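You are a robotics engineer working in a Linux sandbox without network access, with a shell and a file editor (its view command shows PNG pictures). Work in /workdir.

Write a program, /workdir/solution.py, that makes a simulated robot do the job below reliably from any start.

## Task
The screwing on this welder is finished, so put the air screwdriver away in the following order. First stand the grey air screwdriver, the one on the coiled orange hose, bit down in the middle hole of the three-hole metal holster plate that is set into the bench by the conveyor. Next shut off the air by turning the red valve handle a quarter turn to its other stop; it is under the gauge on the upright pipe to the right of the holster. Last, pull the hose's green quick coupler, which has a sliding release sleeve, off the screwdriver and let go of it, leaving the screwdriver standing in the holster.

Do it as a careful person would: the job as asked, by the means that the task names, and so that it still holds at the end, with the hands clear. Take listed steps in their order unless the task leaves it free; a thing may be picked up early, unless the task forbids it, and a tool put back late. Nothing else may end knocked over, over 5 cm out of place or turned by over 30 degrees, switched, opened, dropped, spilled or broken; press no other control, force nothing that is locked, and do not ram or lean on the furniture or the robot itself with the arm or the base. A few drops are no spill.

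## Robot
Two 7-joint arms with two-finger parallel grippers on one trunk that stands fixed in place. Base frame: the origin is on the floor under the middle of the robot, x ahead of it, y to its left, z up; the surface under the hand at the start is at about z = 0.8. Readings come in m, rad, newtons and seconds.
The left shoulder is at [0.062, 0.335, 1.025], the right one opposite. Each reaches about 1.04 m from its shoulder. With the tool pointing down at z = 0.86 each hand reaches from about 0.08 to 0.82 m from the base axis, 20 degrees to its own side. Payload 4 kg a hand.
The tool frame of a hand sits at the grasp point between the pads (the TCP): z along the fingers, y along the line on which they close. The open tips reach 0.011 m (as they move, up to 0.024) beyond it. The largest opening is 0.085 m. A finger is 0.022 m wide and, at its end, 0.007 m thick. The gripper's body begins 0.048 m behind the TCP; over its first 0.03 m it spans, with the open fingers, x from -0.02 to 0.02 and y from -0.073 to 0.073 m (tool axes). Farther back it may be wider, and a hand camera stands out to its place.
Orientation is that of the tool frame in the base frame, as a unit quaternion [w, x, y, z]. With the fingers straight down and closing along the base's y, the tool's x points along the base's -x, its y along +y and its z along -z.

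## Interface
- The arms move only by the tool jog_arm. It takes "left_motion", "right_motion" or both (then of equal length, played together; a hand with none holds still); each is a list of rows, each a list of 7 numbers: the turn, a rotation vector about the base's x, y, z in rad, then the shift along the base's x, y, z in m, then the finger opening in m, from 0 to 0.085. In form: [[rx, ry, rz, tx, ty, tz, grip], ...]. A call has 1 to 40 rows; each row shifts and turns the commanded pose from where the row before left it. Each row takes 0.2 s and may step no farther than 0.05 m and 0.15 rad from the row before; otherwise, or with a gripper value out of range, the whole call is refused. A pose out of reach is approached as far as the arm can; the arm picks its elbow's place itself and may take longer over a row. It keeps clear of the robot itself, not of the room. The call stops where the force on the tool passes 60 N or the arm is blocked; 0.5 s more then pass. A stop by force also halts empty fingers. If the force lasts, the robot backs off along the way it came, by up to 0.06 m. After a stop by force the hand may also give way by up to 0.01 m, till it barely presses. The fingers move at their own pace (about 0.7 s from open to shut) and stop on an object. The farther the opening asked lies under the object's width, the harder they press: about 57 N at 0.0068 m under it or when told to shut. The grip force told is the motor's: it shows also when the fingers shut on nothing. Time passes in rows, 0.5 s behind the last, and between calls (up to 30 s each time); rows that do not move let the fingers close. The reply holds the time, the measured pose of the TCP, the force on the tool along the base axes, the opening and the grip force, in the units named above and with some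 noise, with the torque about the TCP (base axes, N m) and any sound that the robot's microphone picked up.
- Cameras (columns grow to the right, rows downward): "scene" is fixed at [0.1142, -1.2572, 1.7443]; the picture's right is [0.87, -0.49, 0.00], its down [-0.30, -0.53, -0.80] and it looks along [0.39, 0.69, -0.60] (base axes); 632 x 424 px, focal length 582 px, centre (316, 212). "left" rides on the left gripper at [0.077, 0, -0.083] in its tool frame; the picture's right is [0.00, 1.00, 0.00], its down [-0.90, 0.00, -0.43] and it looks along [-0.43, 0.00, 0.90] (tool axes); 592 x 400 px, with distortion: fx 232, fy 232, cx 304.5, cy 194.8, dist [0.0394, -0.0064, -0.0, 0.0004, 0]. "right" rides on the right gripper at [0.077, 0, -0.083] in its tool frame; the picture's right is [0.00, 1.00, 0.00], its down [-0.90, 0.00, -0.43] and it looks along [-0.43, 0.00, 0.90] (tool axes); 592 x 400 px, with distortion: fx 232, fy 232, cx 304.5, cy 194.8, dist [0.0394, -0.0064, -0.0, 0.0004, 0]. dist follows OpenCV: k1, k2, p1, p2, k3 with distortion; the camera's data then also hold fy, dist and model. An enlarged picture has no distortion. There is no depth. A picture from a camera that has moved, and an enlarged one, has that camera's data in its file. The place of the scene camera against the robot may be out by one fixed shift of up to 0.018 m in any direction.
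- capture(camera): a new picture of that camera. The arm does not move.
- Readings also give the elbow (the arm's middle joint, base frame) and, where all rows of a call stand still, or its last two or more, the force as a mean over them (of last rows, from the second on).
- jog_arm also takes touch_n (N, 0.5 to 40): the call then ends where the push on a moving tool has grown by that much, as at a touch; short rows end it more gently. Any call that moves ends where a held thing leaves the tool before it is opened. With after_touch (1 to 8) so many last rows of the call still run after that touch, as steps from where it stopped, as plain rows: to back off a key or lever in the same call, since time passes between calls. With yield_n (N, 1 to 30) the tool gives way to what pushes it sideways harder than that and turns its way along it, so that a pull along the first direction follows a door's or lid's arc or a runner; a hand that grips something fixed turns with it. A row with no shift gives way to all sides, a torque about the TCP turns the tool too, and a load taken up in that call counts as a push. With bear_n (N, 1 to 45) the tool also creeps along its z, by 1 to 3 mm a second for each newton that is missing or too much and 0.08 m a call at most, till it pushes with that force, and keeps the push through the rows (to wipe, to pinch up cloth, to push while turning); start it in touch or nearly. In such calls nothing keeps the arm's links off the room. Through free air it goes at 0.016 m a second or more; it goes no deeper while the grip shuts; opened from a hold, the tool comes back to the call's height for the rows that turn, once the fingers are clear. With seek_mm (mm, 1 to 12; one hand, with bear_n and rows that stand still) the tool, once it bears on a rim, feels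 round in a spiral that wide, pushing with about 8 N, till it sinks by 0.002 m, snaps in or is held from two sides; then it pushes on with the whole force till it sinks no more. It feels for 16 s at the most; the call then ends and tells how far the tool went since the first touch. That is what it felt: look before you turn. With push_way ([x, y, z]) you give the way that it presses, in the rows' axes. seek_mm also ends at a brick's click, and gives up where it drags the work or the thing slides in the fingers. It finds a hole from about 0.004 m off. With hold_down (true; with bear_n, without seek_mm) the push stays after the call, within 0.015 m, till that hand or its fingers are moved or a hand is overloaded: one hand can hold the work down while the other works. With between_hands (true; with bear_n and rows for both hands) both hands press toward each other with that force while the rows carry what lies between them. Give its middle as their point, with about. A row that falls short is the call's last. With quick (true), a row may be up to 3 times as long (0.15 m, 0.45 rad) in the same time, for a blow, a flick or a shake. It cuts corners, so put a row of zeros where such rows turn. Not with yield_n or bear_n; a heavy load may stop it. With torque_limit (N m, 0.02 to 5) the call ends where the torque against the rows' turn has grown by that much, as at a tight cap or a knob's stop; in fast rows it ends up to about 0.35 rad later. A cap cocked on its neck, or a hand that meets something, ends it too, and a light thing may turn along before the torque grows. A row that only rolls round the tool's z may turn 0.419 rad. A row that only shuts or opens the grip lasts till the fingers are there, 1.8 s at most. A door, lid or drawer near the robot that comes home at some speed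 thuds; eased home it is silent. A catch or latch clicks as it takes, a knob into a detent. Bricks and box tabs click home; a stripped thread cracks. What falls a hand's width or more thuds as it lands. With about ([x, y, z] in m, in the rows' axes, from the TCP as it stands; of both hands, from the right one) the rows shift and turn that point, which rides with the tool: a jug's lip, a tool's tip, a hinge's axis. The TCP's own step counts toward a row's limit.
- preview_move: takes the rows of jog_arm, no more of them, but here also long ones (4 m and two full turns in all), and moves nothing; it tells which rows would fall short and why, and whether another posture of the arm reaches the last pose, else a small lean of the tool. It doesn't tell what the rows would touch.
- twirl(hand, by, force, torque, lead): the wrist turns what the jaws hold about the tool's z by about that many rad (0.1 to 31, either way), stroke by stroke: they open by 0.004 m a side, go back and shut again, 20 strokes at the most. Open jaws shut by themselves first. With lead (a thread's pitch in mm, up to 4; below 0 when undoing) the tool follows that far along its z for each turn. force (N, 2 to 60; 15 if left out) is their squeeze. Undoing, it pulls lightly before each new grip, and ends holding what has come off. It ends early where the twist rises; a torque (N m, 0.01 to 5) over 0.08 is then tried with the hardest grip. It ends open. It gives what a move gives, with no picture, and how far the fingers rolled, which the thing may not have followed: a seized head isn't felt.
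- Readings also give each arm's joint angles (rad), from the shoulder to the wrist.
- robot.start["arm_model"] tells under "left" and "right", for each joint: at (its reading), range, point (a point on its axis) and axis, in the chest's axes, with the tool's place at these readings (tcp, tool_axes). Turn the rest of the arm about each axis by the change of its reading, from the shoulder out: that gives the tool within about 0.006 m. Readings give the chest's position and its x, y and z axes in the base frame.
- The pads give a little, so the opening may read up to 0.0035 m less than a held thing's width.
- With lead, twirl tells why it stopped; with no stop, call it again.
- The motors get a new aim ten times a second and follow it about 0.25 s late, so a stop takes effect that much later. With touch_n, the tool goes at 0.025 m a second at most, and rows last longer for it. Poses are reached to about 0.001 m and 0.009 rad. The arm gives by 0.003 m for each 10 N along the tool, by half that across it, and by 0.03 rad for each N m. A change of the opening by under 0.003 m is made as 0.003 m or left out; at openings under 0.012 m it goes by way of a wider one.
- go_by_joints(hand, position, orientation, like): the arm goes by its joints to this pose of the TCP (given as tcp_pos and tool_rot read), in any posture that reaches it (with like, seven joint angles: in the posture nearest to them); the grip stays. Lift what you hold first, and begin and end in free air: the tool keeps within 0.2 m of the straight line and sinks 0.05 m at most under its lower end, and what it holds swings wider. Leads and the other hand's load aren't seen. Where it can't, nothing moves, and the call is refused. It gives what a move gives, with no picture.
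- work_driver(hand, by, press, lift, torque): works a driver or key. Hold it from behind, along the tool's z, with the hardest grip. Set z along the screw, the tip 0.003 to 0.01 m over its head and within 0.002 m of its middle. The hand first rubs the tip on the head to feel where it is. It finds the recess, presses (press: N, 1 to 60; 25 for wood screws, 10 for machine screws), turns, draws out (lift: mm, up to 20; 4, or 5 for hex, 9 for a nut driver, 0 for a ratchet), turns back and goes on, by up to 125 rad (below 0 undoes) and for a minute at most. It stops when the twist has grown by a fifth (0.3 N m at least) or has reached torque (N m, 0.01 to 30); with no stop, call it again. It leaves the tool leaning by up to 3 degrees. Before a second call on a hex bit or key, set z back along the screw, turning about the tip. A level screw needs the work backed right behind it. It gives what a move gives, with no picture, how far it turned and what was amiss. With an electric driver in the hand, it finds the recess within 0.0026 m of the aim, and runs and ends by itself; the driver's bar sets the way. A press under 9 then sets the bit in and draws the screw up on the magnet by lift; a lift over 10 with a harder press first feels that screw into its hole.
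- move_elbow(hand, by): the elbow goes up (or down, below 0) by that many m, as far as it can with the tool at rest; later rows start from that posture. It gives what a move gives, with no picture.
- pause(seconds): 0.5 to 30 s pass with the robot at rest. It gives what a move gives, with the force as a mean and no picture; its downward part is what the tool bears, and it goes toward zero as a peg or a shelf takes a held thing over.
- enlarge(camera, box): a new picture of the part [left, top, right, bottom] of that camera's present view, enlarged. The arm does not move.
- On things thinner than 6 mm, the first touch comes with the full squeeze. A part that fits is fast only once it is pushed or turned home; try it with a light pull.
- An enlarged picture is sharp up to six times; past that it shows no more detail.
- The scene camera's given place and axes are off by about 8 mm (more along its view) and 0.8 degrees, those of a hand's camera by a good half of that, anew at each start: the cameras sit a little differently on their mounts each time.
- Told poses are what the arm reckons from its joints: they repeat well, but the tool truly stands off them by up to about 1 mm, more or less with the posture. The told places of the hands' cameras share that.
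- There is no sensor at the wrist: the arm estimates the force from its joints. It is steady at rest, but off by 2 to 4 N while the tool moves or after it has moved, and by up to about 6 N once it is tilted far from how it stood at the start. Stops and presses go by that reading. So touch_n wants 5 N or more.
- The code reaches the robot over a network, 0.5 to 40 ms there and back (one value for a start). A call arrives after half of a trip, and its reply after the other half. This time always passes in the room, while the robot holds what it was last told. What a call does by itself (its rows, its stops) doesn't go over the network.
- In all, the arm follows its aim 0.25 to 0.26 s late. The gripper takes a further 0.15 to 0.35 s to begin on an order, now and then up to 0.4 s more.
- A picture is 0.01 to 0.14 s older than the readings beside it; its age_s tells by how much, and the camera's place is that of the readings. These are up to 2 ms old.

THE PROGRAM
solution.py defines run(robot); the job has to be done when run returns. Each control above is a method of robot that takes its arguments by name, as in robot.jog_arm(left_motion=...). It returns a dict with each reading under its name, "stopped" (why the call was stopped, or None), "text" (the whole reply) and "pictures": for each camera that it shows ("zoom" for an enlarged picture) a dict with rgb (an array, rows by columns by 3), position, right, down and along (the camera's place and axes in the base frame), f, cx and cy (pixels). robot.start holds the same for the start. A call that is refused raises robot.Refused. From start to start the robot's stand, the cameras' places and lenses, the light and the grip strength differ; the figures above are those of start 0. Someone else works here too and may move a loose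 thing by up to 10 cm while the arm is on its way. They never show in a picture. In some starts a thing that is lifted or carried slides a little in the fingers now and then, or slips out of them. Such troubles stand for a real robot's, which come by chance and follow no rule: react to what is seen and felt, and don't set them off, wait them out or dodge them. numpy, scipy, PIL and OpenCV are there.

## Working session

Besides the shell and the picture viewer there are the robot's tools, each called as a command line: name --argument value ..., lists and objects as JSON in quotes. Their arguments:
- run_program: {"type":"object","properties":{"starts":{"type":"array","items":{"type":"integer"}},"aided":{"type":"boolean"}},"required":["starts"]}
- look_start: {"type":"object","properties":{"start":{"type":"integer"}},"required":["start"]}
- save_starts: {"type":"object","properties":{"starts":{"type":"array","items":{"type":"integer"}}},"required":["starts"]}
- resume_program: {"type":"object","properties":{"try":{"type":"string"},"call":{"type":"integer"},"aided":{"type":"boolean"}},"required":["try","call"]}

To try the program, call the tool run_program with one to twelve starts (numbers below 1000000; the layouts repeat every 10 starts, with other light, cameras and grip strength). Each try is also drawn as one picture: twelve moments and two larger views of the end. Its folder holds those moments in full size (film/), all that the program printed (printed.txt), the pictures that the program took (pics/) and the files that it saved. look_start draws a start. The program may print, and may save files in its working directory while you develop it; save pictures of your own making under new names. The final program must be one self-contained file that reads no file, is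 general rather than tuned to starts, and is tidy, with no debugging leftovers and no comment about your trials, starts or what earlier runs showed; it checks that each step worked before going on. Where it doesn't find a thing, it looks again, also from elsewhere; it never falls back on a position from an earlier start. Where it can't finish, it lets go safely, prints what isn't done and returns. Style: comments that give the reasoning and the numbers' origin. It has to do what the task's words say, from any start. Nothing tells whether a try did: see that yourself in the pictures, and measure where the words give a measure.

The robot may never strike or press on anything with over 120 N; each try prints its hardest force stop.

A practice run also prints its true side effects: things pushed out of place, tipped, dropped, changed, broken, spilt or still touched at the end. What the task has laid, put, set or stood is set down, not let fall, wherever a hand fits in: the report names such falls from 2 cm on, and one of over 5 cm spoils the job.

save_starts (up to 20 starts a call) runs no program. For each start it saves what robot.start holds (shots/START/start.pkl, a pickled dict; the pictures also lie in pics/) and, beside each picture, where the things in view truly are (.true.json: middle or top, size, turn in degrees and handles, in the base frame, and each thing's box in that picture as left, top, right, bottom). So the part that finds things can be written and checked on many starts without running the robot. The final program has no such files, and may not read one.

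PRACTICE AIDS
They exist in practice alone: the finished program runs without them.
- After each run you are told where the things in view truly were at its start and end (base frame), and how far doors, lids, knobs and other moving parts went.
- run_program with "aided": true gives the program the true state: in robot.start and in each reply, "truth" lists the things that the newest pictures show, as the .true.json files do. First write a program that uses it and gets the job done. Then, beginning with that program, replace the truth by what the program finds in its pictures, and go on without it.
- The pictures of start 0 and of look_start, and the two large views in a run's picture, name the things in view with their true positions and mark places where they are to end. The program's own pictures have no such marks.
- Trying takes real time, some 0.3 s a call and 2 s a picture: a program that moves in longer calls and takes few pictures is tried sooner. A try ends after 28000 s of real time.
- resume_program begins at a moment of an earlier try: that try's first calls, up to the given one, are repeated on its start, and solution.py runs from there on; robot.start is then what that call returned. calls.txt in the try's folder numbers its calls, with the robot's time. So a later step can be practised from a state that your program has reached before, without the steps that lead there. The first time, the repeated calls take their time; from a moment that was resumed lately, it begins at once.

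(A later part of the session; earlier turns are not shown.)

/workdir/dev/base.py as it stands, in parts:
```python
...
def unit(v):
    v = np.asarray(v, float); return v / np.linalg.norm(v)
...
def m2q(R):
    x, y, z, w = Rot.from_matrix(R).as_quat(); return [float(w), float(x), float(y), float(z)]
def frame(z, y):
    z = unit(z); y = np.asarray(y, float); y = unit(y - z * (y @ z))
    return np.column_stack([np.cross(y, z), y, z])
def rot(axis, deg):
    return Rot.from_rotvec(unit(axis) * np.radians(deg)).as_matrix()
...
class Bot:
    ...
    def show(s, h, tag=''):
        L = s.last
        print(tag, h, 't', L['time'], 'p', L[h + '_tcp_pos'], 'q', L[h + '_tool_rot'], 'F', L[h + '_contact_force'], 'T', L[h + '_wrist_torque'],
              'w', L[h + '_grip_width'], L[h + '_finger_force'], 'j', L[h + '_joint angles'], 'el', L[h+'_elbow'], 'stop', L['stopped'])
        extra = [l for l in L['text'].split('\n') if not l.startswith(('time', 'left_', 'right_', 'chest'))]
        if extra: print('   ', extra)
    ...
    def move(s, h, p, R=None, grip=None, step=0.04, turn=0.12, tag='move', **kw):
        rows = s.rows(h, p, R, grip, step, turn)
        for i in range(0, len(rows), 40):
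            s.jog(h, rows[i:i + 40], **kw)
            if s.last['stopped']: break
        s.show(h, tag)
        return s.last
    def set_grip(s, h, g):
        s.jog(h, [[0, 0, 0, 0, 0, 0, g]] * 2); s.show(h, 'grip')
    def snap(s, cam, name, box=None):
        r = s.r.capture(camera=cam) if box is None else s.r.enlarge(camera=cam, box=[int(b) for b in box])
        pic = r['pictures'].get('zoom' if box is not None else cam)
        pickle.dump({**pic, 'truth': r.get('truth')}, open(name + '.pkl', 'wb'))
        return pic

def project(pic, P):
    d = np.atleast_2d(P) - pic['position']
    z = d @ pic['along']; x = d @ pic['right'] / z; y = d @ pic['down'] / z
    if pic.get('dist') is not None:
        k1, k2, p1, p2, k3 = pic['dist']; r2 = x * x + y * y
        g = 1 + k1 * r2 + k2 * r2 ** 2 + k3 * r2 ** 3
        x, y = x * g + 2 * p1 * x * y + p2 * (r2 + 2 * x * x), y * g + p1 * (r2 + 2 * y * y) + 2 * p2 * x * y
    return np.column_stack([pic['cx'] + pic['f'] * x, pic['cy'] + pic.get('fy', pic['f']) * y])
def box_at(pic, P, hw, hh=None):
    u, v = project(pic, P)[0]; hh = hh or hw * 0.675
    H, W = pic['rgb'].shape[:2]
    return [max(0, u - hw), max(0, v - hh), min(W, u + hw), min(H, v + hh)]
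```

View /tmp/a.png

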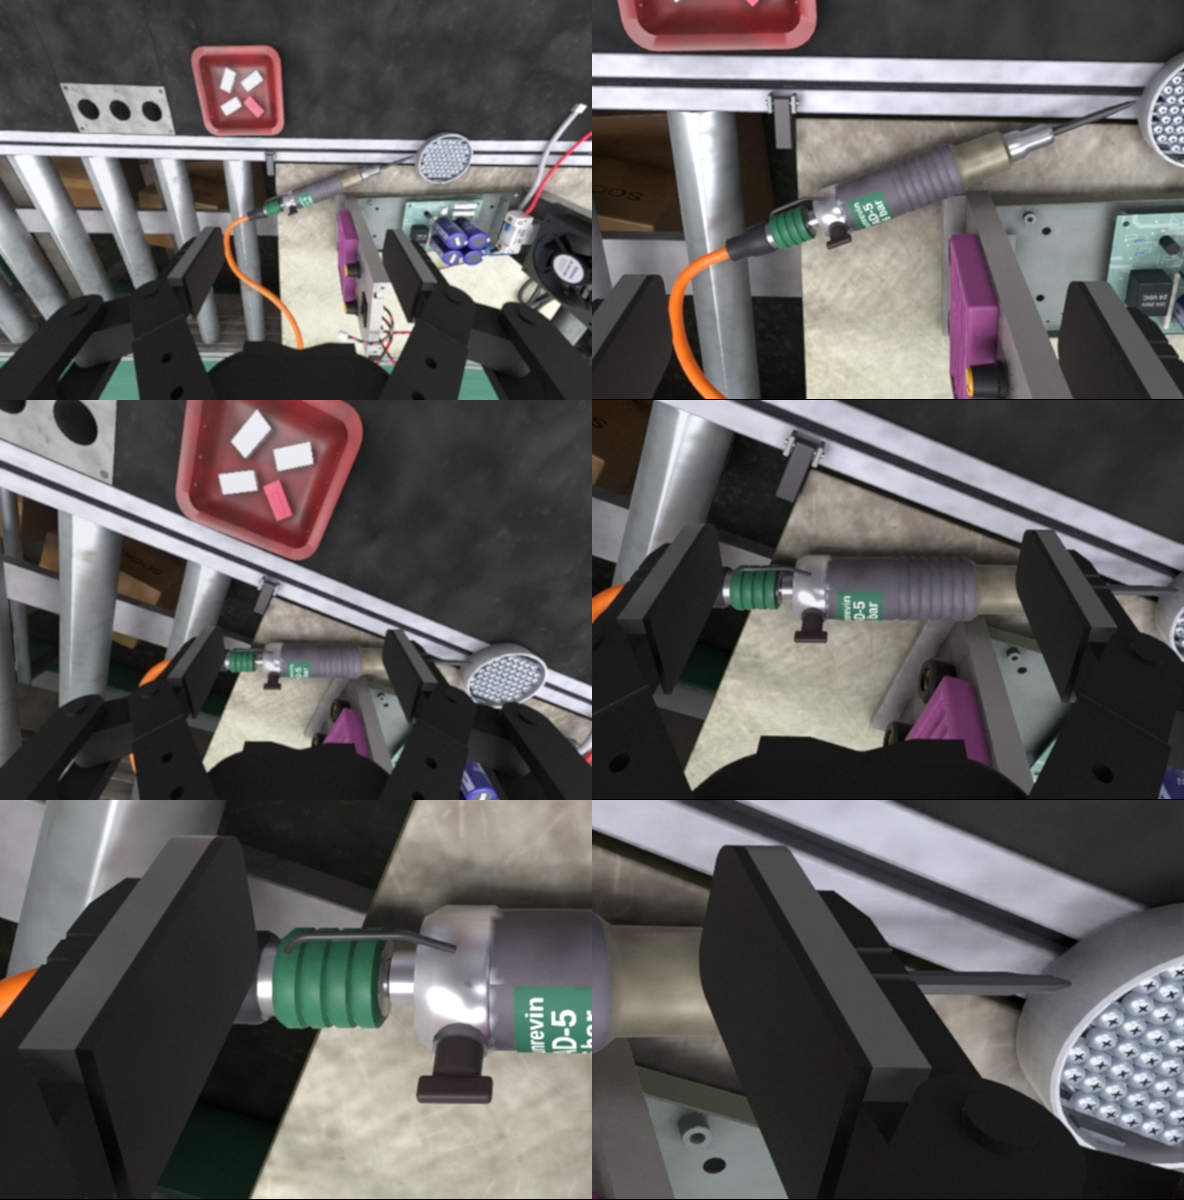

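View /tmp/b.png

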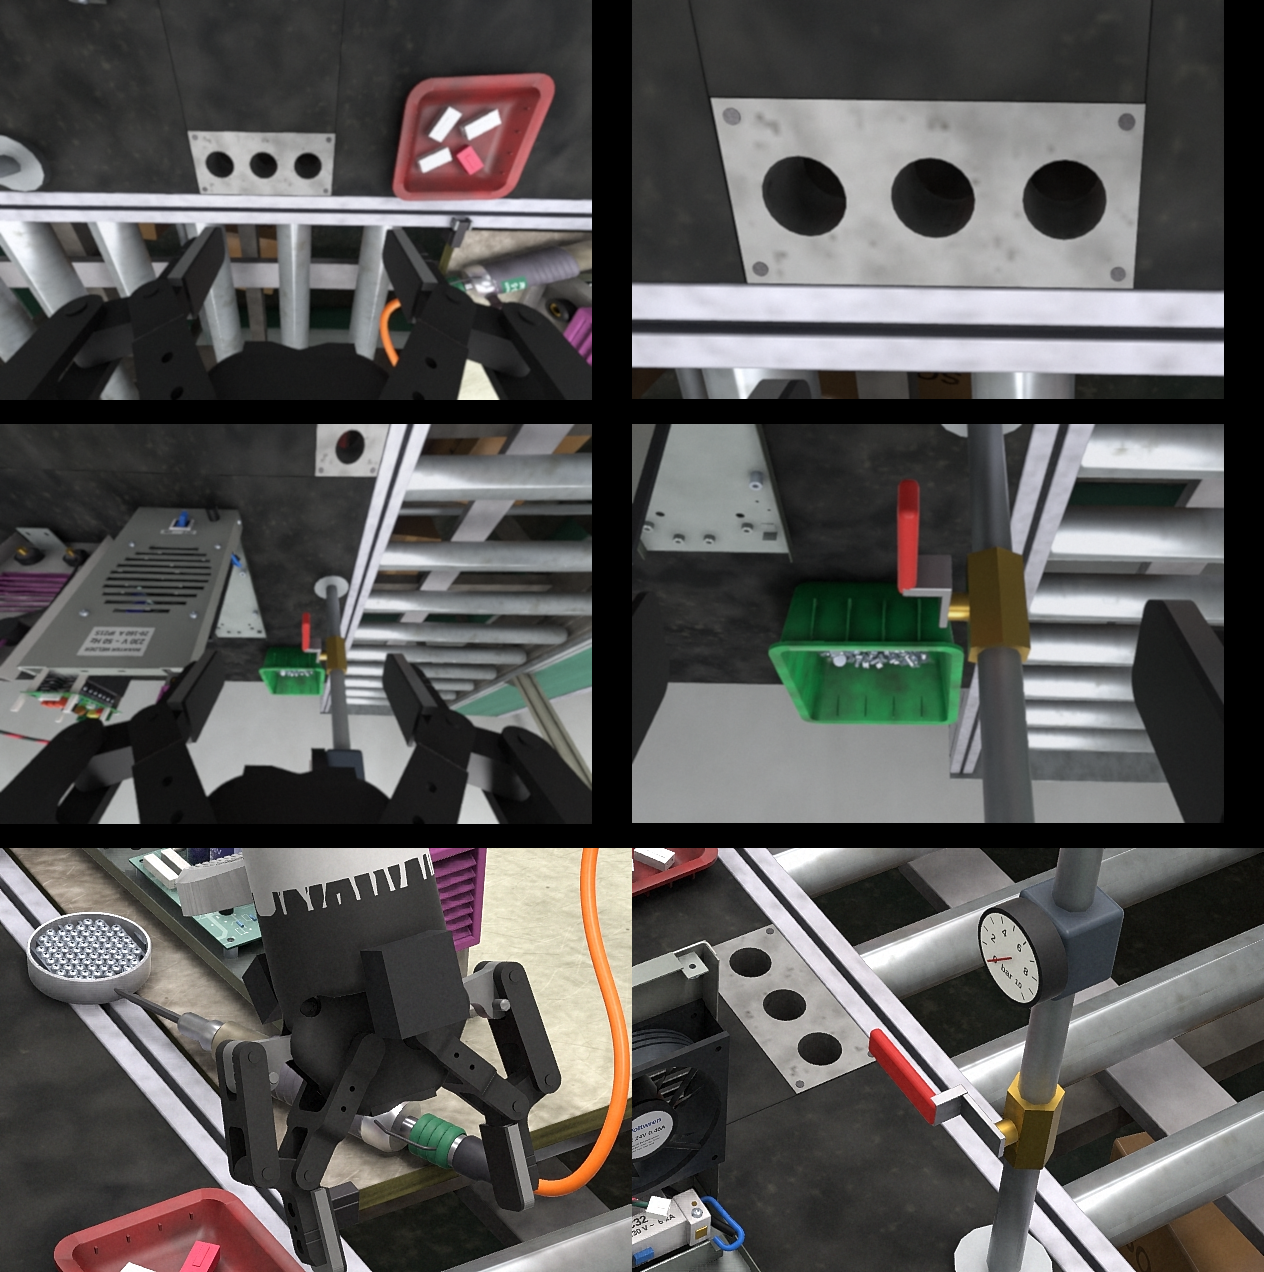

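```bash
cd /workdir; cat > dev/t1.py <<'EOF'
import sys; sys.path.insert(0,'dev')
from base import *
import glob
T={}
for f in sorted(glob.glob('runs/002_start0/*.pkl')):
    p=pickle.load(open(f,'rb'))
    for t in p['truth'] or []:
        T[t['name']+str(t.get('centre'))]=t
for t in T.values():
    if 'wire' not in t['name']: print(t)
# rectified view of the driver on plane z=0.819
def rect(p,o,ex,ey,nx,ny,res):
    X,Y=np.meshgrid(np.arange(*nx,res),np.arange(*ny,res))
    P=o+X.reshape(-1,1)*ex+Y.reshape(-1,1)*ey
    uv=project(p,P).astype(np.float32)
    return cv2.remap(p['rgb'],uv[:,0].reshape(X.shape),uv[:,1].reshape(X.shape),cv2.INTER_CUBIC)
a=np.array([-np.sin(np.radians(23)),np.cos(np.radians(23)),0]); n=np.array([a[1],-a[0],0])
ims=[]
for nm in ['a1z','a2z','a2z2']:
    p=pickle.load(open(f'runs/002_start0/{nm}.pkl','rb'))
    im=rect(p,np.array([0.74,-0.181,0.819]),a,n,(-0.16,0.19),(-0.04,0.05),0.00025).copy()
    for k in range(-16,19):
        x=int((k*0.01+0.16)/0.00025); cv2.line(im,(x,0),(x,14),(255,255,0),1); cv2.putText(im,str(k),(x-8,28),0,0.4,(255,255,0))
    for k in range(-4,5):
        y=int((k*0.01+0.04)/0.00025); cv2.line(im,(0,y),(14,y),(255,255,0),1)
    ims.append(im)
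cv2.imwrite('/tmp/a.png',np.vstack(ims)[:,:,::-1])
EOF
python3 dev/t1.py
```

```text
{'name': 'air screwdriver', 'centre': [0.74, -0.181, 0.819], 'size': [0.036, 0.045, 0.202], 'yaw': 23.0, 'tilt': 90, 'foot_top_z': [0.795, 0.842]}
{'name': 'driver holster', 'top': [0.62, -0.495, 0.755], 'size': [0.031, 0.031], 'yaw': -90.0}
{'name': 'red air valve', 'centre': [0.586, -0.703, 0.94], 'handles': [[0.581, -0.68, 0.94]], 'moves': 'turns', 'axis': [-1.0, 0.0, 0.0], 'pivot': [0.599, -0.75, 0.94], 'now': 90.0, 'shut_open': [0.0, 90.0]}
{'name': 'green quick coupler', 'centre': [0.787, -0.28, 0.818], 'size': [0.024, 0.023, 0.065], 'yaw': 23.0, 'tilt': 90, 'foot_top_z': [0.803, 0.832]}
{'name': 'current knob', 'centre': [0.787, -0.146, 0.96], 'handles': [[0.788, -0.149, 0.96]], 'moves': 'turns', 'axis': [-0.07, 1.0, 0.0], 'pivot': [0.787, -0.134, 0.96], 'now': 0.0, 'shut_open': [-135.0, 135.0]}
{'name': 'arc force knob', 'centre': [0.854, -0.142, 0.96], 'handles': [[0.854, -0.144, 0.96]], 'moves': 'turns', 'axis': [-0.07, 1.0, 0.0], 'pivot': [0.853, -0.13, 0.96], 'now': 0.0, 'shut_open': [-135.0, 135.0]}
{'name': 'welder front panel', 'centre': [0.819, -0.124, 0.905], 'size': [0.052, 0.13, 0.211], 'yaw': -86.0, 'tilt': 0, 'foot_top_z': [0.8, 1.011]}
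{'name': 'driver direction switch', 'centre': [0.772, -0.227, 0.843], 'handles': [[0.773, -0.227, 0.848]], 'moves': 'turns', 'axis': [0.24, 0.1, 0.97], 'pivot': [0.771, -0.228, 0.837], 'now': 0.0, 'shut_open': [0.0, 90.0]}
{'name': 'connector housing', 'centre': [0.612, -0.286, 0.808], 'size': [0.028, 0.014, 0.009], 'yaw': 44.0, 'tilt': 0, 'foot_top_z': [0.804, 0.813]}
{'name': 'right pallet stop', 'centre': [0.708, -0.267, 0.8], 'handles': [[0.714, -0.267, 0.806]], 'moves': 'turns', 'axis': [0.0, -1.0, 0.0], 'pivot': [0.69, -0.267, 0.806], 'now': -0.0, 'shut_open': [0.0, 175.0]}
{'name': 'connector housing', 'centre': [0.578, -0.286, 0.808], 'size': [0.028, 0.014, 0.009], 'yaw': -56.0, 'tilt': 0, 'foot_top_z': [0.804, 0.813]}
{'name': 'red connector tray', 'centre': [0.595, -0.302, 0.811], 'size': [0.105, 0.1, 0.022], 'yaw': -88.0, 'tilt': 0, 'foot_top_z': [0.8, 0.822]}
{'name': 'connector housing', 'centre': [0.612, -0.32, 0.808], 'size': [0.028, 0.014, 0.009], 'yaw': -60.0, 'tilt': 0, 'foot_top_z': [0.804, 0.813]}
{'name': 'coupler sleeve', 'centre': [0.78, -0.263, 0.818], 'handles': [[0.78, -0.263, 0.818]], 'moves': 'slides', 'axis': [0.4, -0.92, 0.0], 'now': -0.0, 'shut_open': [0.0, 0.004]}
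{'name': 'connector housing', 'centre': [0.578, -0.32, 0.808], 'size': [0.028, 0.014, 0.009], 'yaw': -25.0, 'tilt': 0, 'foot_top_z': [0.804, 0.813]}
{'name': 'driver bit', 'centre': [0.694, -0.064, 0.818], 'moves': 'slides', 'axis': [0.4, -0.92, 0.0], 'now': 0.0, 'shut_open': [0.0, 0.003]}
{'name': 'bare chassis fan rotor', 'centre': [0.434, -0.626, 0.923], 'moves': 'turns', 'axis': [0.0, -1.0, 0.0], 'pivot': [0.434, -0.626, 0.923], 'now': -0.0, 'shut_open': [0.0, 360.0]}
{'name': 'bare chassis', 'centre': [0.428, -0.76, 0.91], 'size': [0.332, 0.126, 0.221], 'yaw': -90.0, 'tilt': 0, 'foot_top_z': [0.8, 1.021]}
{'name': 'hex bolt', 'centre': [0.545, 0.345, 0.808], 'size': [0.013, 0.011, 0.021], 'yaw': -109.0, 'tilt': 101, 'foot_top_z': [0.801, 0.816]}
{'name': 'bare chassis breaker toggle', 'centre': [0.435, -0.601, 0.838], 'handles': [[0.436, -0.599, 0.838]], 'moves': 'turns', 'axis': [0.0, 0.0, 1.0], 'pivot': [0.43, -0.612, 0.838], 'now': -25.0, 'shut_open': [-25.0, 25.0]}
{'name': 'first spare panel arc force knob', 'centre': [0.264, -0.682, 0.96], 'handles': [[0.264, -0.685, 0.96]], 'moves': 'turns', 'axis': [0.0, 1.0, 0.0], 'pivot': [0.264, -0.67, 0.96], 'now': 0.0, 'shut_open': [-135.0, 135.0]}
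{'name': 'gauge needle', 'centre': [0.587, -0.744, 1.079], 'moves': 'turns', 'axis': [-1.0, 0.0, 0.0], 'pivot': [0.588, -0.75, 1.085], 'now': 162.0, 'shut_open': [0.0, 163.0]}
```

View /tmp/a.png

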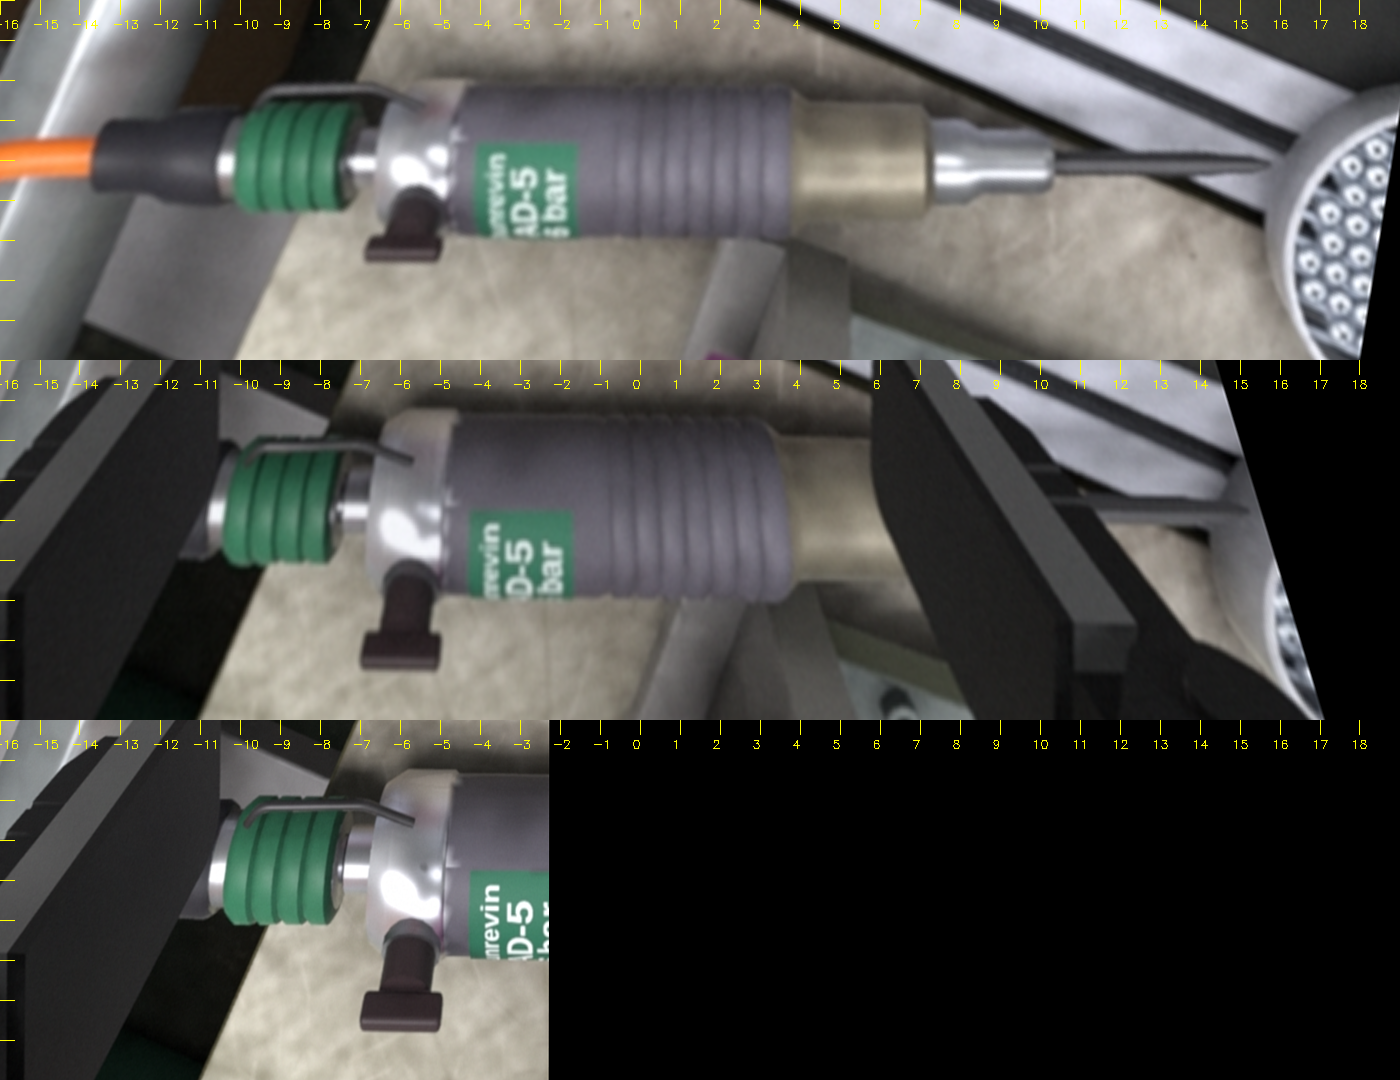

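```bash
cd /workdir; cat > dev/kin.py <<'EOF'
import sys; sys.path.insert(0,'/workdir/dev')
from base import *
from scipy.optimize import least_squares
S0=pickle.load(open('/workdir/shots/0/start.pkl','rb'))
CH=np.array(S0['chest position'])
def fk(h,q,pts=False):
    m=S0['arm_model'][h]
    R=np.eye(3); t=np.zeros(3); P=[]
    for i in range(7):
        p=np.array(m['point'][i]); a=unit(m['axis'][i])
        P.append(R@p+t+CH)
        Ri=Rot.from_rotvec(a*(q[i]-m['at'][i])).as_matrix()
        t=R@(p-Ri@p)+t; R=R@Ri
    tcp=R@np.array(m['tcp'])+t+CH; Rt=R@np.array(m['tool_axes']).T
    return (tcp,Rt,P) if pts else (tcp,Rt)
def ik(h,p,R,q0,w=0.02):
    rg=np.array(S0['arm_model'][h]['range'])
    q0=np.clip(q0,rg[:,0]+1e-3,rg[:,1]-1e-3)
    def f(q):
        t,Rt=fk(h,q)
        return np.r_[(t-p)*10,Rot.from_matrix(Rt@R.T).as_rotvec()*2,w*(q-q0)]
    r=least_squares(f,q0,bounds=(rg[:,0],rg[:,1]))
    t,Rt,P=fk(h,r.x,True)
    return r.x,np.linalg.norm(t-p),np.linalg.norm(Rot.from_matrix(Rt@R.T).as_rotvec()),P[3],P[5]
def aim(az,dip):
    """tool pointing at azimuth az, dip degrees below level, camera on top"""
    a,d=np.radians([az,dip])
    z=np.array([np.cos(a)*np.cos(d),np.sin(a)*np.cos(d),-np.sin(d)])
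    return frame(z,[np.sin(a),-np.cos(a),0])
if __name__=='__main__':
    for h in ['left','right']:
        print(h,fk(h,np.zeros(7),True))
    print(aim(0,0))
    q0=np.array([0,0.3,0,1.3,0,1.2,0])
    for nm,p,R in [('ready',[0.5,-0.33,1.2],aim(0,65)),('ready2',[0.42,-0.33,1.2],aim(0,90)),
        ('grasp',[0.748,-0.2,0.829],aim(-67,115)),('pre',[0.77,-0.25,0.95],aim(-67,115)),('pre2',[0.70,-0.25,1.05],aim(-67,100)),
        ('place',[0.62,-0.495,0.855],aim(-67,25)),('place90',[0.62,-0.495,0.855],aim(-90,25)),('placeup',[0.62,-0.495,1.0],aim(-90,25)),('placeup',[0.62,-0.495,1.0],aim(-20,25)),
        ('cpl',[0.62,-0.495,0.927],aim(0,20)),('valve0',[0.581,-0.68,0.94],aim(-90,0)),('valve1',[0.581,-0.68,0.94],aim(-70,30))]:
        print(nm,*ik('right',np.array(p),R,q0))
    for az in [-56,-65,-72,-78]:
        for dip in [10,20]:
            print(az,dip,*ik('left',np.array([0.62,-0.495,0.85])-0.01*aim(az,dip)[:,2],aim(az,dip),np.array([0.8,1.2,0,0.7,0,0.2,0])))
EOF
python3 dev/kin.py; python3 -c "
from PIL import Image
a=Image.open('shots/11/pics/000_scene.png').crop((40,0,300,220)).resize((780,660),Image.LANCZOS)
b=Image.open('shots/2/pics/000_scene.png').crop((380,20,600,240)).resize((660,660),Image.LANCZOS)
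m=Image.new('RGB',(1440,660));m.paste(a,(0,0));m.paste(b,(780,0));m.save('/tmp/a.png')"
```

```text
left (array([0.0601, 0.3287, 2.0693]), array([[-1.    ,  0.0001,  0.    ],
       [-0.0001, -1.    ,  0.    ],
       [ 0.    ,  0.    ,  1.    ]]), [array([0.0598, 0.33  , 0.8963]), array([0.0598, 0.3354, 1.0247]), array([0.0598, 0.3417, 1.2351]), array([0.0599, 0.3353, 1.4455]), array([0.0599, 0.329 , 1.6539]), array([0.0599, 0.3288, 1.7598]), array([0.06  , 0.3286, 1.9273])])
right (array([ 0.0598, -0.3286,  2.0693]), array([[-1.    , -0.    , -0.0001],
       [ 0.    , -1.    , -0.0001],
       [-0.0001, -0.0001,  1.    ]]), [array([ 0.0598, -0.33  ,  0.8963]), array([ 0.0598, -0.3354,  1.0247]), array([ 0.0598, -0.3418,  1.2351]), array([ 0.0597, -0.3354,  1.4454]), array([ 0.0597, -0.329 ,  1.6539]), array([ 0.0597, -0.3288,  1.7598]), array([ 0.0597, -0.3286,  1.9272])])
[[ 0.  0.  1.]
 [ 0. -1.  0.]
 [ 1.  0. -0.]]
ready [-0.0089 -0.0067 -0.0041  1.4654 -0.0021  1.2466  0.005 ] 4.917342435817469e-06 3.3419594537534486e-05 [ 0.0568 -0.3354  1.4454] [ 0.3693 -0.3302  1.4805]
ready2 [-0.0042  0.127  -0.0002  1.2276  0.0001  1.7871  0.0041] 8.62204137673967e-06 5.974179637000451e-05 [ 0.113  -0.3356  1.442 ] [ 0.4201 -0.3302  1.5095]
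grasp [ 0.0082  1.4425 -0.1397  0.0349 -0.2762  1.7962 -1.2538] 0.0028382218088478504 0.02136253089249384 [ 0.4769 -0.3321  1.0795] [ 0.7897 -0.3214  1.1099]
pre [-0.058   1.2711  0.2898  0.0349 -0.7175  1.879  -1.2517] 0.01751402222553183 0.12877855884671627 [ 0.4613 -0.359   1.1472] [ 0.7647 -0.3734  1.2283]
pre2 [ 0.0418  1.0807 -0.055   0.0614 -0.1315  2.042  -1.2963] 0.001686892659885159 0.011859947212508881 [ 0.4307 -0.3199  1.2231] [ 0.7159 -0.3003  1.3541]
place [ 0.918   1.4191  1.3104  1.838  -0.4758  0.3009 -1.1135] 1.9072870812742715e-05 0.00035846292326167174 [ 0.321  -0.005   1.0822] [ 0.5104 -0.237   0.9861]
place90 [ 0.7197  1.3417  1.1054  1.3952  0.0742  0.9234 -1.7593] 1.692389022968111e-05 0.0003238198470409373 [ 0.3747 -0.0658  1.1147] [ 0.62   -0.2146  0.9861]
placeup [ 0.7003  1.0407  1.0566  1.3563  0.3233  1.0815 -1.7063] 1.9648778494154495e-05 0.000315525398994534 [ 0.345  -0.1009  1.2326] [ 0.62   -0.2146  1.1311]
placeup [-0.1075  0.3995  0.1609  2.2816 -0.0936 -0.6652 -0.0223] 4.0901164026194916e-05 0.00049794944855195 [ 0.2228 -0.3531  1.4119] [ 0.3565 -0.3993  1.1311]
cpl [-0.7415  0.7309 -0.254   2.2904  0.5259 -1.0178  0.0828] 4.483888762712103e-05 0.000517921169235966 [ 0.2622 -0.523   1.3391] [ 0.3293 -0.4952  1.0331]
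valve0 [ 0.5956  1.7332  1.5578  1.5825 -0.1465  0.5821 -1.59  ] 1.7113336219634284e-05 0.0003846455070813053 [ 0.4092 -0.1073  0.9504] [ 0.581  -0.3705  0.9404]
valve1 [-0.2176  0.6726  0.0133  1.8633  1.7077  0.8163 -2.4331] 7.420379303085861e-05 0.001041213213023768 [ 0.3146 -0.3919  1.3538] [ 0.4897 -0.4282  1.0951]
-56 10 [ 0.963   1.4516 -0.0272  0.6882  0.0165 -0.3942  0.0131] 8.96910035701953e-06 9.762855265726633e-05 [ 0.3028 -0.0099  1.0748] [ 0.4442 -0.2341  0.9057]
-56 20 [ 0.9658  1.398  -0.02    0.6266  0.0098 -0.1046  0.0114] 3.127136070934164e-06 5.42057889662437e-05 [ 0.3    -0.0079  1.0971] [ 0.4523 -0.2461  0.9594]
-65 10 [ 0.8388  1.4834 -0.2288  0.6336  0.6449 -0.3769 -0.3315] 3.174847719256434e-05 0.0004255436592519621 [0.344  0.0219 1.0628] [ 0.487  -0.2099  0.9057]
-65 20 [ 0.7526  1.4953 -0.7153  0.5587  0.369   0.0082  0.3993] 3.994750150756688e-05 0.0005622215800486715 [0.3705 0.0484 1.0606] [ 0.4931 -0.2229  0.9594]
-72 10 [ 0.8681  1.5134  0.0909  0.5277  0.9353 -0.508  -0.8947] 7.501982276851022e-05 0.0006887863023584711 [0.3355 0.0129 1.0482] [ 0.5226 -0.1958  0.9057]
-72 20 [ 0.7085  1.5768 -0.9934  0.4314  0.0773  0.2056  1.0132] 3.6684390314902784e-05 0.0006631782769832349 [0.3847 0.0624 1.0275] [ 0.5272 -0.2095  0.9594]
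-78 10 [ 0.8683  1.5951  0.421   0.342   0.9601 -0.6366 -1.2408] 0.00012387685010610268 0.000846872735987921 [0.3361 0.0128 1.0118] [ 0.5542 -0.1872  0.9056]
-78 20 [ 0.7638  1.6099 -0.7406  0.1975 -0.404   0.4748  1.2839] 2.138011641071196e-05 0.0005188579568151613 [0.3684 0.0441 1.0125] [ 0.5576 -0.2014  0.9594]
```

View /tmp/a.png

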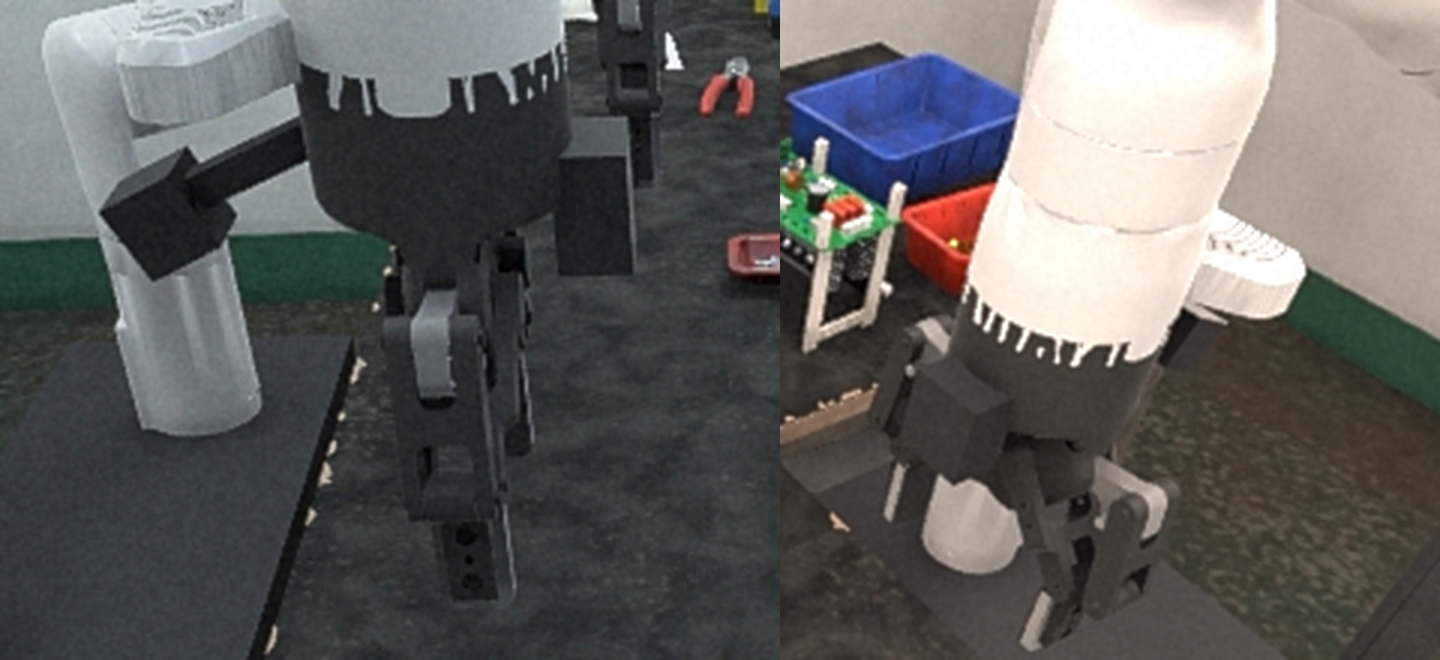

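```bash
cd /workdir; cat >> dev/base.py <<'EOF'
def aim(az,dip):
    a,d=np.radians([az,dip])
    z=np.array([np.cos(a)*np.cos(d),np.sin(a)*np.cos(d),-np.sin(d)])
    return frame(z,[np.sin(a),-np.cos(a),0])
def tr(r,*names):
    for t in r.get('truth') or []:
        if t['name'] in names: print('   TRUTH',{k:v for k,v in t.items() if k not in('box','size','shut_open','moves')})
UP=np.array([0,0,1.])
EOF
cat dev/base.py > solution.py; cat >> solution.py <<'EOF'

def run(robot):
    b = Bot(robot)
    h = 'right'
    T = {t['name']: t for t in robot.start['truth']}
    c = np.array(T['air screwdriver']['centre']); dy = c[1] + 0.181
    hole = np.array([0.62, -0.495 + dy, 0.80])
    b.move('left', [0.42, 0.3, 1.2])
    b.last = robot.go_by_joints(hand=h, position=[0.45, -0.33, 1.22], orientation=m2q(aim(0, 70)), like=[0, 0, 0, 1.4, 0, 1.4, 0]); b.show(h)
    b.last = robot.go_by_joints(hand='left', position=[0.42, 0.2, 1.15], orientation=m2q(aim(-60, 40)), like=[0.5, 0, 0, 1.8, 0, 0.6, 0]); b.show('left')
    b.snap('scene', 's0'); b.snap('right', 'r0'); b.snap('left', 'l0')
    a = np.array([-np.sin(np.radians(23)), np.cos(np.radians(23)), 0]); n = np.cross(a, UP)
    R = rot(a, -8) @ aim(-67, 110)
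    print(R)
    g = c - 0.015 * a; g[2] = 0.8185
    z = R[:, 2]; u = unit(z - a * (z @ a))
    tcp = g - 0.012 * z
    b.move(h, tcp - 0.10 * z - 0.03 * a - 0.03 * n, R, grip=0.056)
    b.snap(h, 'r1')
    b.move(h, tcp - 0.06 * z, R)
    b.snap(h, 'r2')
    b.move(h, tcp, R, step=0.01, touch_n=10)
    p = b.snap('scene', 's1'); b.snap('scene', 's1z', box_at(p, tcp + [0, 0, 0.03], 60))
    b.set_grip(h, 0)
    b.snap(h, 'r3')
    tr(b.snap(h, 'r3') and robot.capture(camera='scene'), 'air screwdriver')
    b.move(h, tcp + [0, 0, 0.04] - 0.01 * n, R, step=0.01)
    b.move(h, tcp + [0, 0, 0.10] - 0.05 * n - 0.06 * a, R, step=0.02)
    tr(robot.capture(camera='scene'), 'air screwdriver')
    R2 = aim(-70, 20)
    b.move(h, hole + [0, 0, 0.20] - 0.012 * R2[:, 2], R2, turn=0.08)
    tr(robot.capture(camera='scene'), 'air screwdriver', 'driver bit')
    b.snap(h, 'r4'); p = b.snap('left', 'l4'); b.snap('left', 'l4z', box_at(p, hole + [0, 0, 0.12], 100))
    b.last = robot.pause(seconds=1); b.show(h)
EOF
```

```text
(no output)
```

run_program --starts '[0]' --aided true

```text
start 0: the program ran to its end; ended at 37 s after 26 calls; force stops 0; side effects: housing tray was pushed out of place; driver is still touched; picture: runs/003_start0/film.png
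truly, at the start (base frame, m): air screwdriver middle [0.74, -0.181, 0.819], turned 23.0 degrees; red air valve middle [0.586, -0.703, 0.94], turned to 90.0 degrees (shut 0.0, open 90.0); green quick coupler middle [0.787, -0.28, 0.818], turned 23.0 degrees; first spare panel lamp wire connector middle [0.26, -0.588, 1.009], turned -117.0 degrees; first spare panel arc force wire connector middle [0.277, -0.635, 1.054], turned -136.0 degrees; first spare panel lamp twisted wires middle [0.257, -0.622, 1.002]; hex bolt middle [0.545, 0.345, 0.808], turned -109.0 degrees; brass nut middle [0.54, 0.33, 0.807], turned -80.0 degrees; first spare panel arc force twisted wires middle [0.265, -0.65, 1.018]; brass nut middle [0.569, 0.353, 0.807], turned 172.0 degrees; hex bolt middle [0.56, 0.325, 0.808], turned -74.0 degrees; red bolt tray middle [0.569, 0.338, 0.811], turned -91.0 degrees; hex bolt middle [0.58, 0.346, 0.808], turned 155.0 degrees; hex bolt middle [0.595, 0.335, 0.808], turned 149.0 degrees; first spare panel current twisted wires middle [0.231, -0.666, 1.015]; spare black air screwdriver middle [0.634, 0.476, 0.821], turned 0.0 degrees
truly, at the end (base frame, m): air screwdriver middle [0.617, -0.496, 0.984], turned 94.0 degrees; red air valve middle [0.586, -0.703, 0.94], turned to 90.0 degrees (shut 0.0, open 90.0); green quick coupler middle [0.622, -0.497, 1.093], turned 94.0 degrees; driver direction switch middle [0.62, -0.47, 1.04], turned to 0.0 degrees (shut 0.0, open 90.0); coupler sleeve middle [0.622, -0.497, 1.075], slid to -0.0 (shut 0.0, open 0.004); driver bit middle [0.621, -0.494, 0.859], slid to -0.0 (shut 0.0, open 0.003); connector housing middle [0.621, -0.429, 0.808], turned -107.0 degrees; connector housing middle [0.598,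 -0.402, 0.808], turned -73.0 degrees; red connector tray middle [0.623, -0.404, 0.811], turned -135.0 degrees; connector housing middle [0.647, -0.403, 0.808], turned -2.0 degrees; connector housing middle [0.623, -0.38, 0.808], turned -104.0 degrees; bare chassis fan rotor middle [0.434, -0.626, 0.923], turned to -0.0 degrees (shut 0.0, open 360.0); bare chassis breaker toggle middle [0.435, -0.601, 0.838], turned to -25.0 degrees (shut -25.0, open 25.0); bare chassis middle [0.428, -0.76, 0.91], turned -90.0 degrees; right pallet stop middle [0.708, -0.267, 0.8], turned to -0.0 degrees (shut 0.0, open 175.0); first spare panel lamp wire connector middle [0.26, -0.588, 1.009], turned -117.0 degrees
truly, parts that move: red air valve turns from 0 (shut) to 90 (open) degrees: 90 at the start, 90 to 90 on the way, 90 at the end; bare chassis fan rotor turns from 0 (shut) to 360 (open) degrees: -0 at the start, -0 to -0 on the way, -0 at the end; driver direction switch turns from 0 (shut) to 90 (open) degrees: 0 at the start, 0 to 0 on the way, 0 at the end; coupler sleeve slides from 0 (shut) to 4 (open) mm: -0 at the start, -0 to -0 on the way, -0 at the end; right pallet stop turns from 0 (shut) to 175 (open) degrees: -0 at the start, -0 to -0 on the way, -0 at the end; current knob turns from -135 (shut) to 135 (open) degrees: 0 at the start, 0 to 0 on the way, 0 at the end; arc force knob turns from -135 (shut) to 135 (open) degrees: 0 at the start, 0 to 0 on the way, 0 at the end; driver bit slides from 0 (shut) to 3 (open) mm: 0 at the start, 0 to 0 on the way, -0 at the end
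]"]
move right t 23.9 p [0.7466, -0.2204, 0.8846] q [-0.154, 0.826, -0.532, -0.106] F [1.0, -0.9, 0.0] T [-0.02, -0.09, 0.07] w 0.0564 0.0 j [0.007, 1.114, 0.059, 0.579, -0.431, 1.48, -1.077] el [0.438, -0.333, 1.2099] stop None
    ["right joints allow a turn about the tool's z of: [2.094, -4.363]"]
move right t 26.8 p [0.7456, -0.1994, 0.8287] q [-0.153, 0.826, -0.531, -0.106] F [1.2, 1.3, -0.3] T [-0.18, -0.12, 0.02] w 0.0564 0.0 j [0.037, 1.154, 0.054, 0.668, -0.436, 1.347, -1.056] el [0.445, -0.3211, 1.1949] stop None
    ["right joints allow a turn about the tool's z of: [2.094, -4.363]"]
grip right t 28.3 p [0.7461, -0.1995, 0.8303] q [-0.152, 0.827, -0.531, -0.106] F [2.5, -0.6, 1.7] T [-0.03, -0.19, -0.08] w 0.0352 56.5 j [0.038, 1.155, 0.056, 0.661, -0.435, 1.356, -1.059] el [0.445, -0.3202, 1.1951] stop None
    ["right joints allow a turn about the tool's z of: [2.094, -4.363]"]
   TRUTH {'name': 'air screwdriver', 'centre': [0.736, -0.182, 0.819], 'yaw': 23.0, 'tilt': 90, 'foot_top_z': [0.797, 0.84]}
move right t 29.9 p [0.7362, -0.2035, 0.8685] q [-0.152, 0.826, -0.533, -0.108] F [1.4, -0.4, -9.5] T [0.02, 0.05, -0.03] w 0.0352 57.0 j [0.033, 1.089, 0.056, 0.684, -0.429, 1.4, -1.073] el [0.4331, -0.323, 1.2199] stop None
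    ["right joints allow a turn about the tool's z of: [2.094, -4.363]"]
move right t 31.4 p [0.7227, -0.2743, 0.9297] q [-0.152, 0.825, -0.533, -0.109] F [2.0, -1.1, -7.3] T [0.03, 0.14, 0.09] w 0.0352 56.6 j [-0.073, 1.014, 0.056, 0.649, -0.419, 1.541, -1.018] el [0.4161, -0.361, 1.2471] stop None
    ["right joints allow a turn about the tool's z of: [2.094, -4.363]"]
   TRUTH {'name': 'air screwdriver', 'centre': [0.713, -0.257, 0.918], 'yaw': 21.0, 'tilt': 90, 'foot_top_z': [0.896, 0.94]}
move right t 35.9 p [0.6175, -0.4836, 1.0032] q [0.326, 0.672, -0.468, 0.472] F [2.7, 2.7, -6.6] T [0.01, 0.66, -0.73] w 0.0352 56.3 j [0.883, 0.941, 1.08, 1.772, 0.73, 0.616, -1.974] el [0.2839, -0.0701, 1.2681] stop None
    ["right joints allow a turn about the tool's z of: [2.618, -5.411]"]
   TRUTH {'name': 'air screwdriver', 'centre': [0.618, -0.496, 0.984], 'yaw': 94.0, 'tilt': 1, 'foot_top_z': [0.882, 1.085]}
   TRUTH {'name': 'driver bit', 'centre': [0.621, -0.494, 0.859], 'axis': [0.0, -0.01, 1.0], 'now': -0.0}
 right t 37.4 p [0.6172, -0.4839, 1.0032] q [0.326, 0.672, -0.469, 0.471] F [3.1, 2.7, -6.7] T [-0.01, 0.66, -0.81] w 0.0352 57.1 j [0.883, 0.939, 1.079, 1.77, 0.73, 0.618, -1.972] el [0.285, -0.0711, 1.2692] stop None
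```

```bash
cd /workdir; cut -c1-260 runs/003_start0/printed.txt | grep -v allow | head -12; ls runs/003_start0/pics/*.png; cat > dev/pm.py <<'EOF'
import sys,pickle
from PIL import Image, ImageDraw
d=sys.argv[1]; cols=int(sys.argv[2]); fs=sys.argv[3:]
ims=[Image.fromarray(pickle.load(open(f'{d}/{f}.pkl','rb'))['rgb']) for f in fs]
for i,f in zip(ims,fs): ImageDraw.Draw(i).text((3,3),f,fill=(255,255,0))
w=max(i.width for i in ims); h=max(i.height for i in ims)
rows=(len(ims)+cols-1)//cols
M=Image.new('RGB',(w*cols,h*rows))
for k,i in enumerate(ims): M.paste(i,(w*(k%cols),h*(k//cols)))
M.save('/tmp/a.png')
EOF
python3 dev/pm.py runs/003_start0 3 r0 l0 r1 r2 s1z r3 r4 l4 l4z
```

```text
move left t 1.5 p [0.4196, 0.3, 1.1998] q [0.0, 0.0, 1.0, 0.001] F [-1.0, 0.2, 0.3] T [-0.04, -0.2, 0.05] w 0.0852 0.1 j [0.852, 0.159, 0.969, 1.251, -0.133, 1.796, -3.061] el [0.1129, 0.2809, 1.4391] stop None
 right t 9.1 p [0.4499, -0.3297, 1.2195] q [0.002, 0.985, 0.0, 0.174] F [3.5, 0.3, 0.9] T [-0.13, 0.4, -0.02] w 0.0852 0.0 j [0.026, -0.056, 0.023, 1.415, 0.005, 1.433, -0.003] el [0.037, -0.3361, 1.4449] stop None
 left t 20.1 p [0.4199, 0.1996, 1.15] q [0.212, 0.785, -0.453, 0.365] F [-0.4, -0.5, -0.4] T [0.19, -0.13, -0.06] w 0.0852 0.0 j [1.552, -0.74, 0.995, 2.011, 0.209, 0.787, 0.518] el [0.063, 0.6102, 1.3389] stop None
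[[ 0.411  -0.9115 -0.0133]
 [-0.8464 -0.3869  0.3659]
 [-0.3387 -0.1392 -0.9305]]
move right t 22.8 p [0.7323, -0.2755, 0.9242] q [-0.155, 0.826, -0.532, -0.106] F [1.8, -0.5, 0.4] T [-0.08, -0.06, 0.13] w 0.0564 0.1 j [-0.075, 1.047, 0.061, 0.597, -0.428, 1.553, -1.021] el [0.4231, -0.362, 1.2351] stop None
move right t 23.9 p [0.7466, -0.2204, 0.8846] q [-0.154, 0.826, -0.532, -0.106] F [1.0, -0.9, 0.0] T [-0.02, -0.09, 0.07] w 0.0564 0.0 j [0.007, 1.114, 0.059, 0.579, -0.431, 1.48, -1.077] el [0.438, -0.333, 1.2099] stop None
move right t 26.8 p [0.7456, -0.1994, 0.8287] q [-0.153, 0.826, -0.531, -0.106] F [1.2, 1.3, -0.3] T [-0.18, -0.12, 0.02] w 0.0564 0.0 j [0.037, 1.154, 0.054, 0.668, -0.436, 1.347, -1.056] el [0.445, -0.3211, 1.1949] stop None
grip right t 28.3 p [0.7461, -0.1995, 0.8303] q [-0.152, 0.827, -0.531, -0.106] F [2.5, -0.6, 1.7] T [-0.03, -0.19, -0.08] w 0.0352 56.5 j [0.038, 1.155, 0.056, 0.661, -0.435, 1.356, -1.059] el [0.445, -0.3202, 1.1951] stop None
   TRUTH {'name': 'air screwdriver', 'centre': [0.736, -0.182, 0.819], 'yaw': 23.0, 'tilt': 90, 'foot_top_z': [0.797, 0.84]}
move right t 29.9 p [0.7362, -0.2035, 0.8685] q [-0.152, 0.826, -0.533, -0.108] F [1.4, -0.4, -9.5] T [0.02, 0.05, -0.03] w 0.0352 57.0 j [0.033, 1.089, 0.056, 0.684, -0.429, 1.4, -1.073] el [0.4331, -0.323, 1.2199] stop None
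runs/003_start0/pics/000_left.png
runs/003_start0/pics/000_right.png
runs/003_start0/pics/000_scene.png
runs/003_start0/pics/006_scene.png
runs/003_start0/pics/007_right.png
runs/003_start0/pics/008_left.png
runs/003_start0/pics/010_right.png
runs/003_start0/pics/012_right.png
runs/003_start0/pics/015_scene.png
runs/003_start0/pics/016_zoom.png
runs/003_start0/pics/018_right.png
runs/003_start0/pics/019_right.png
runs/003_start0/pics/020_scene.png
runs/003_start0/pics/023_scene.png
runs/003_start0/pics/025_scene.png
runs/003_start0/pics/026_right.png
runs/003_start0/pics/027_left.png
runs/003_start0/pics/028_zoom.png
```

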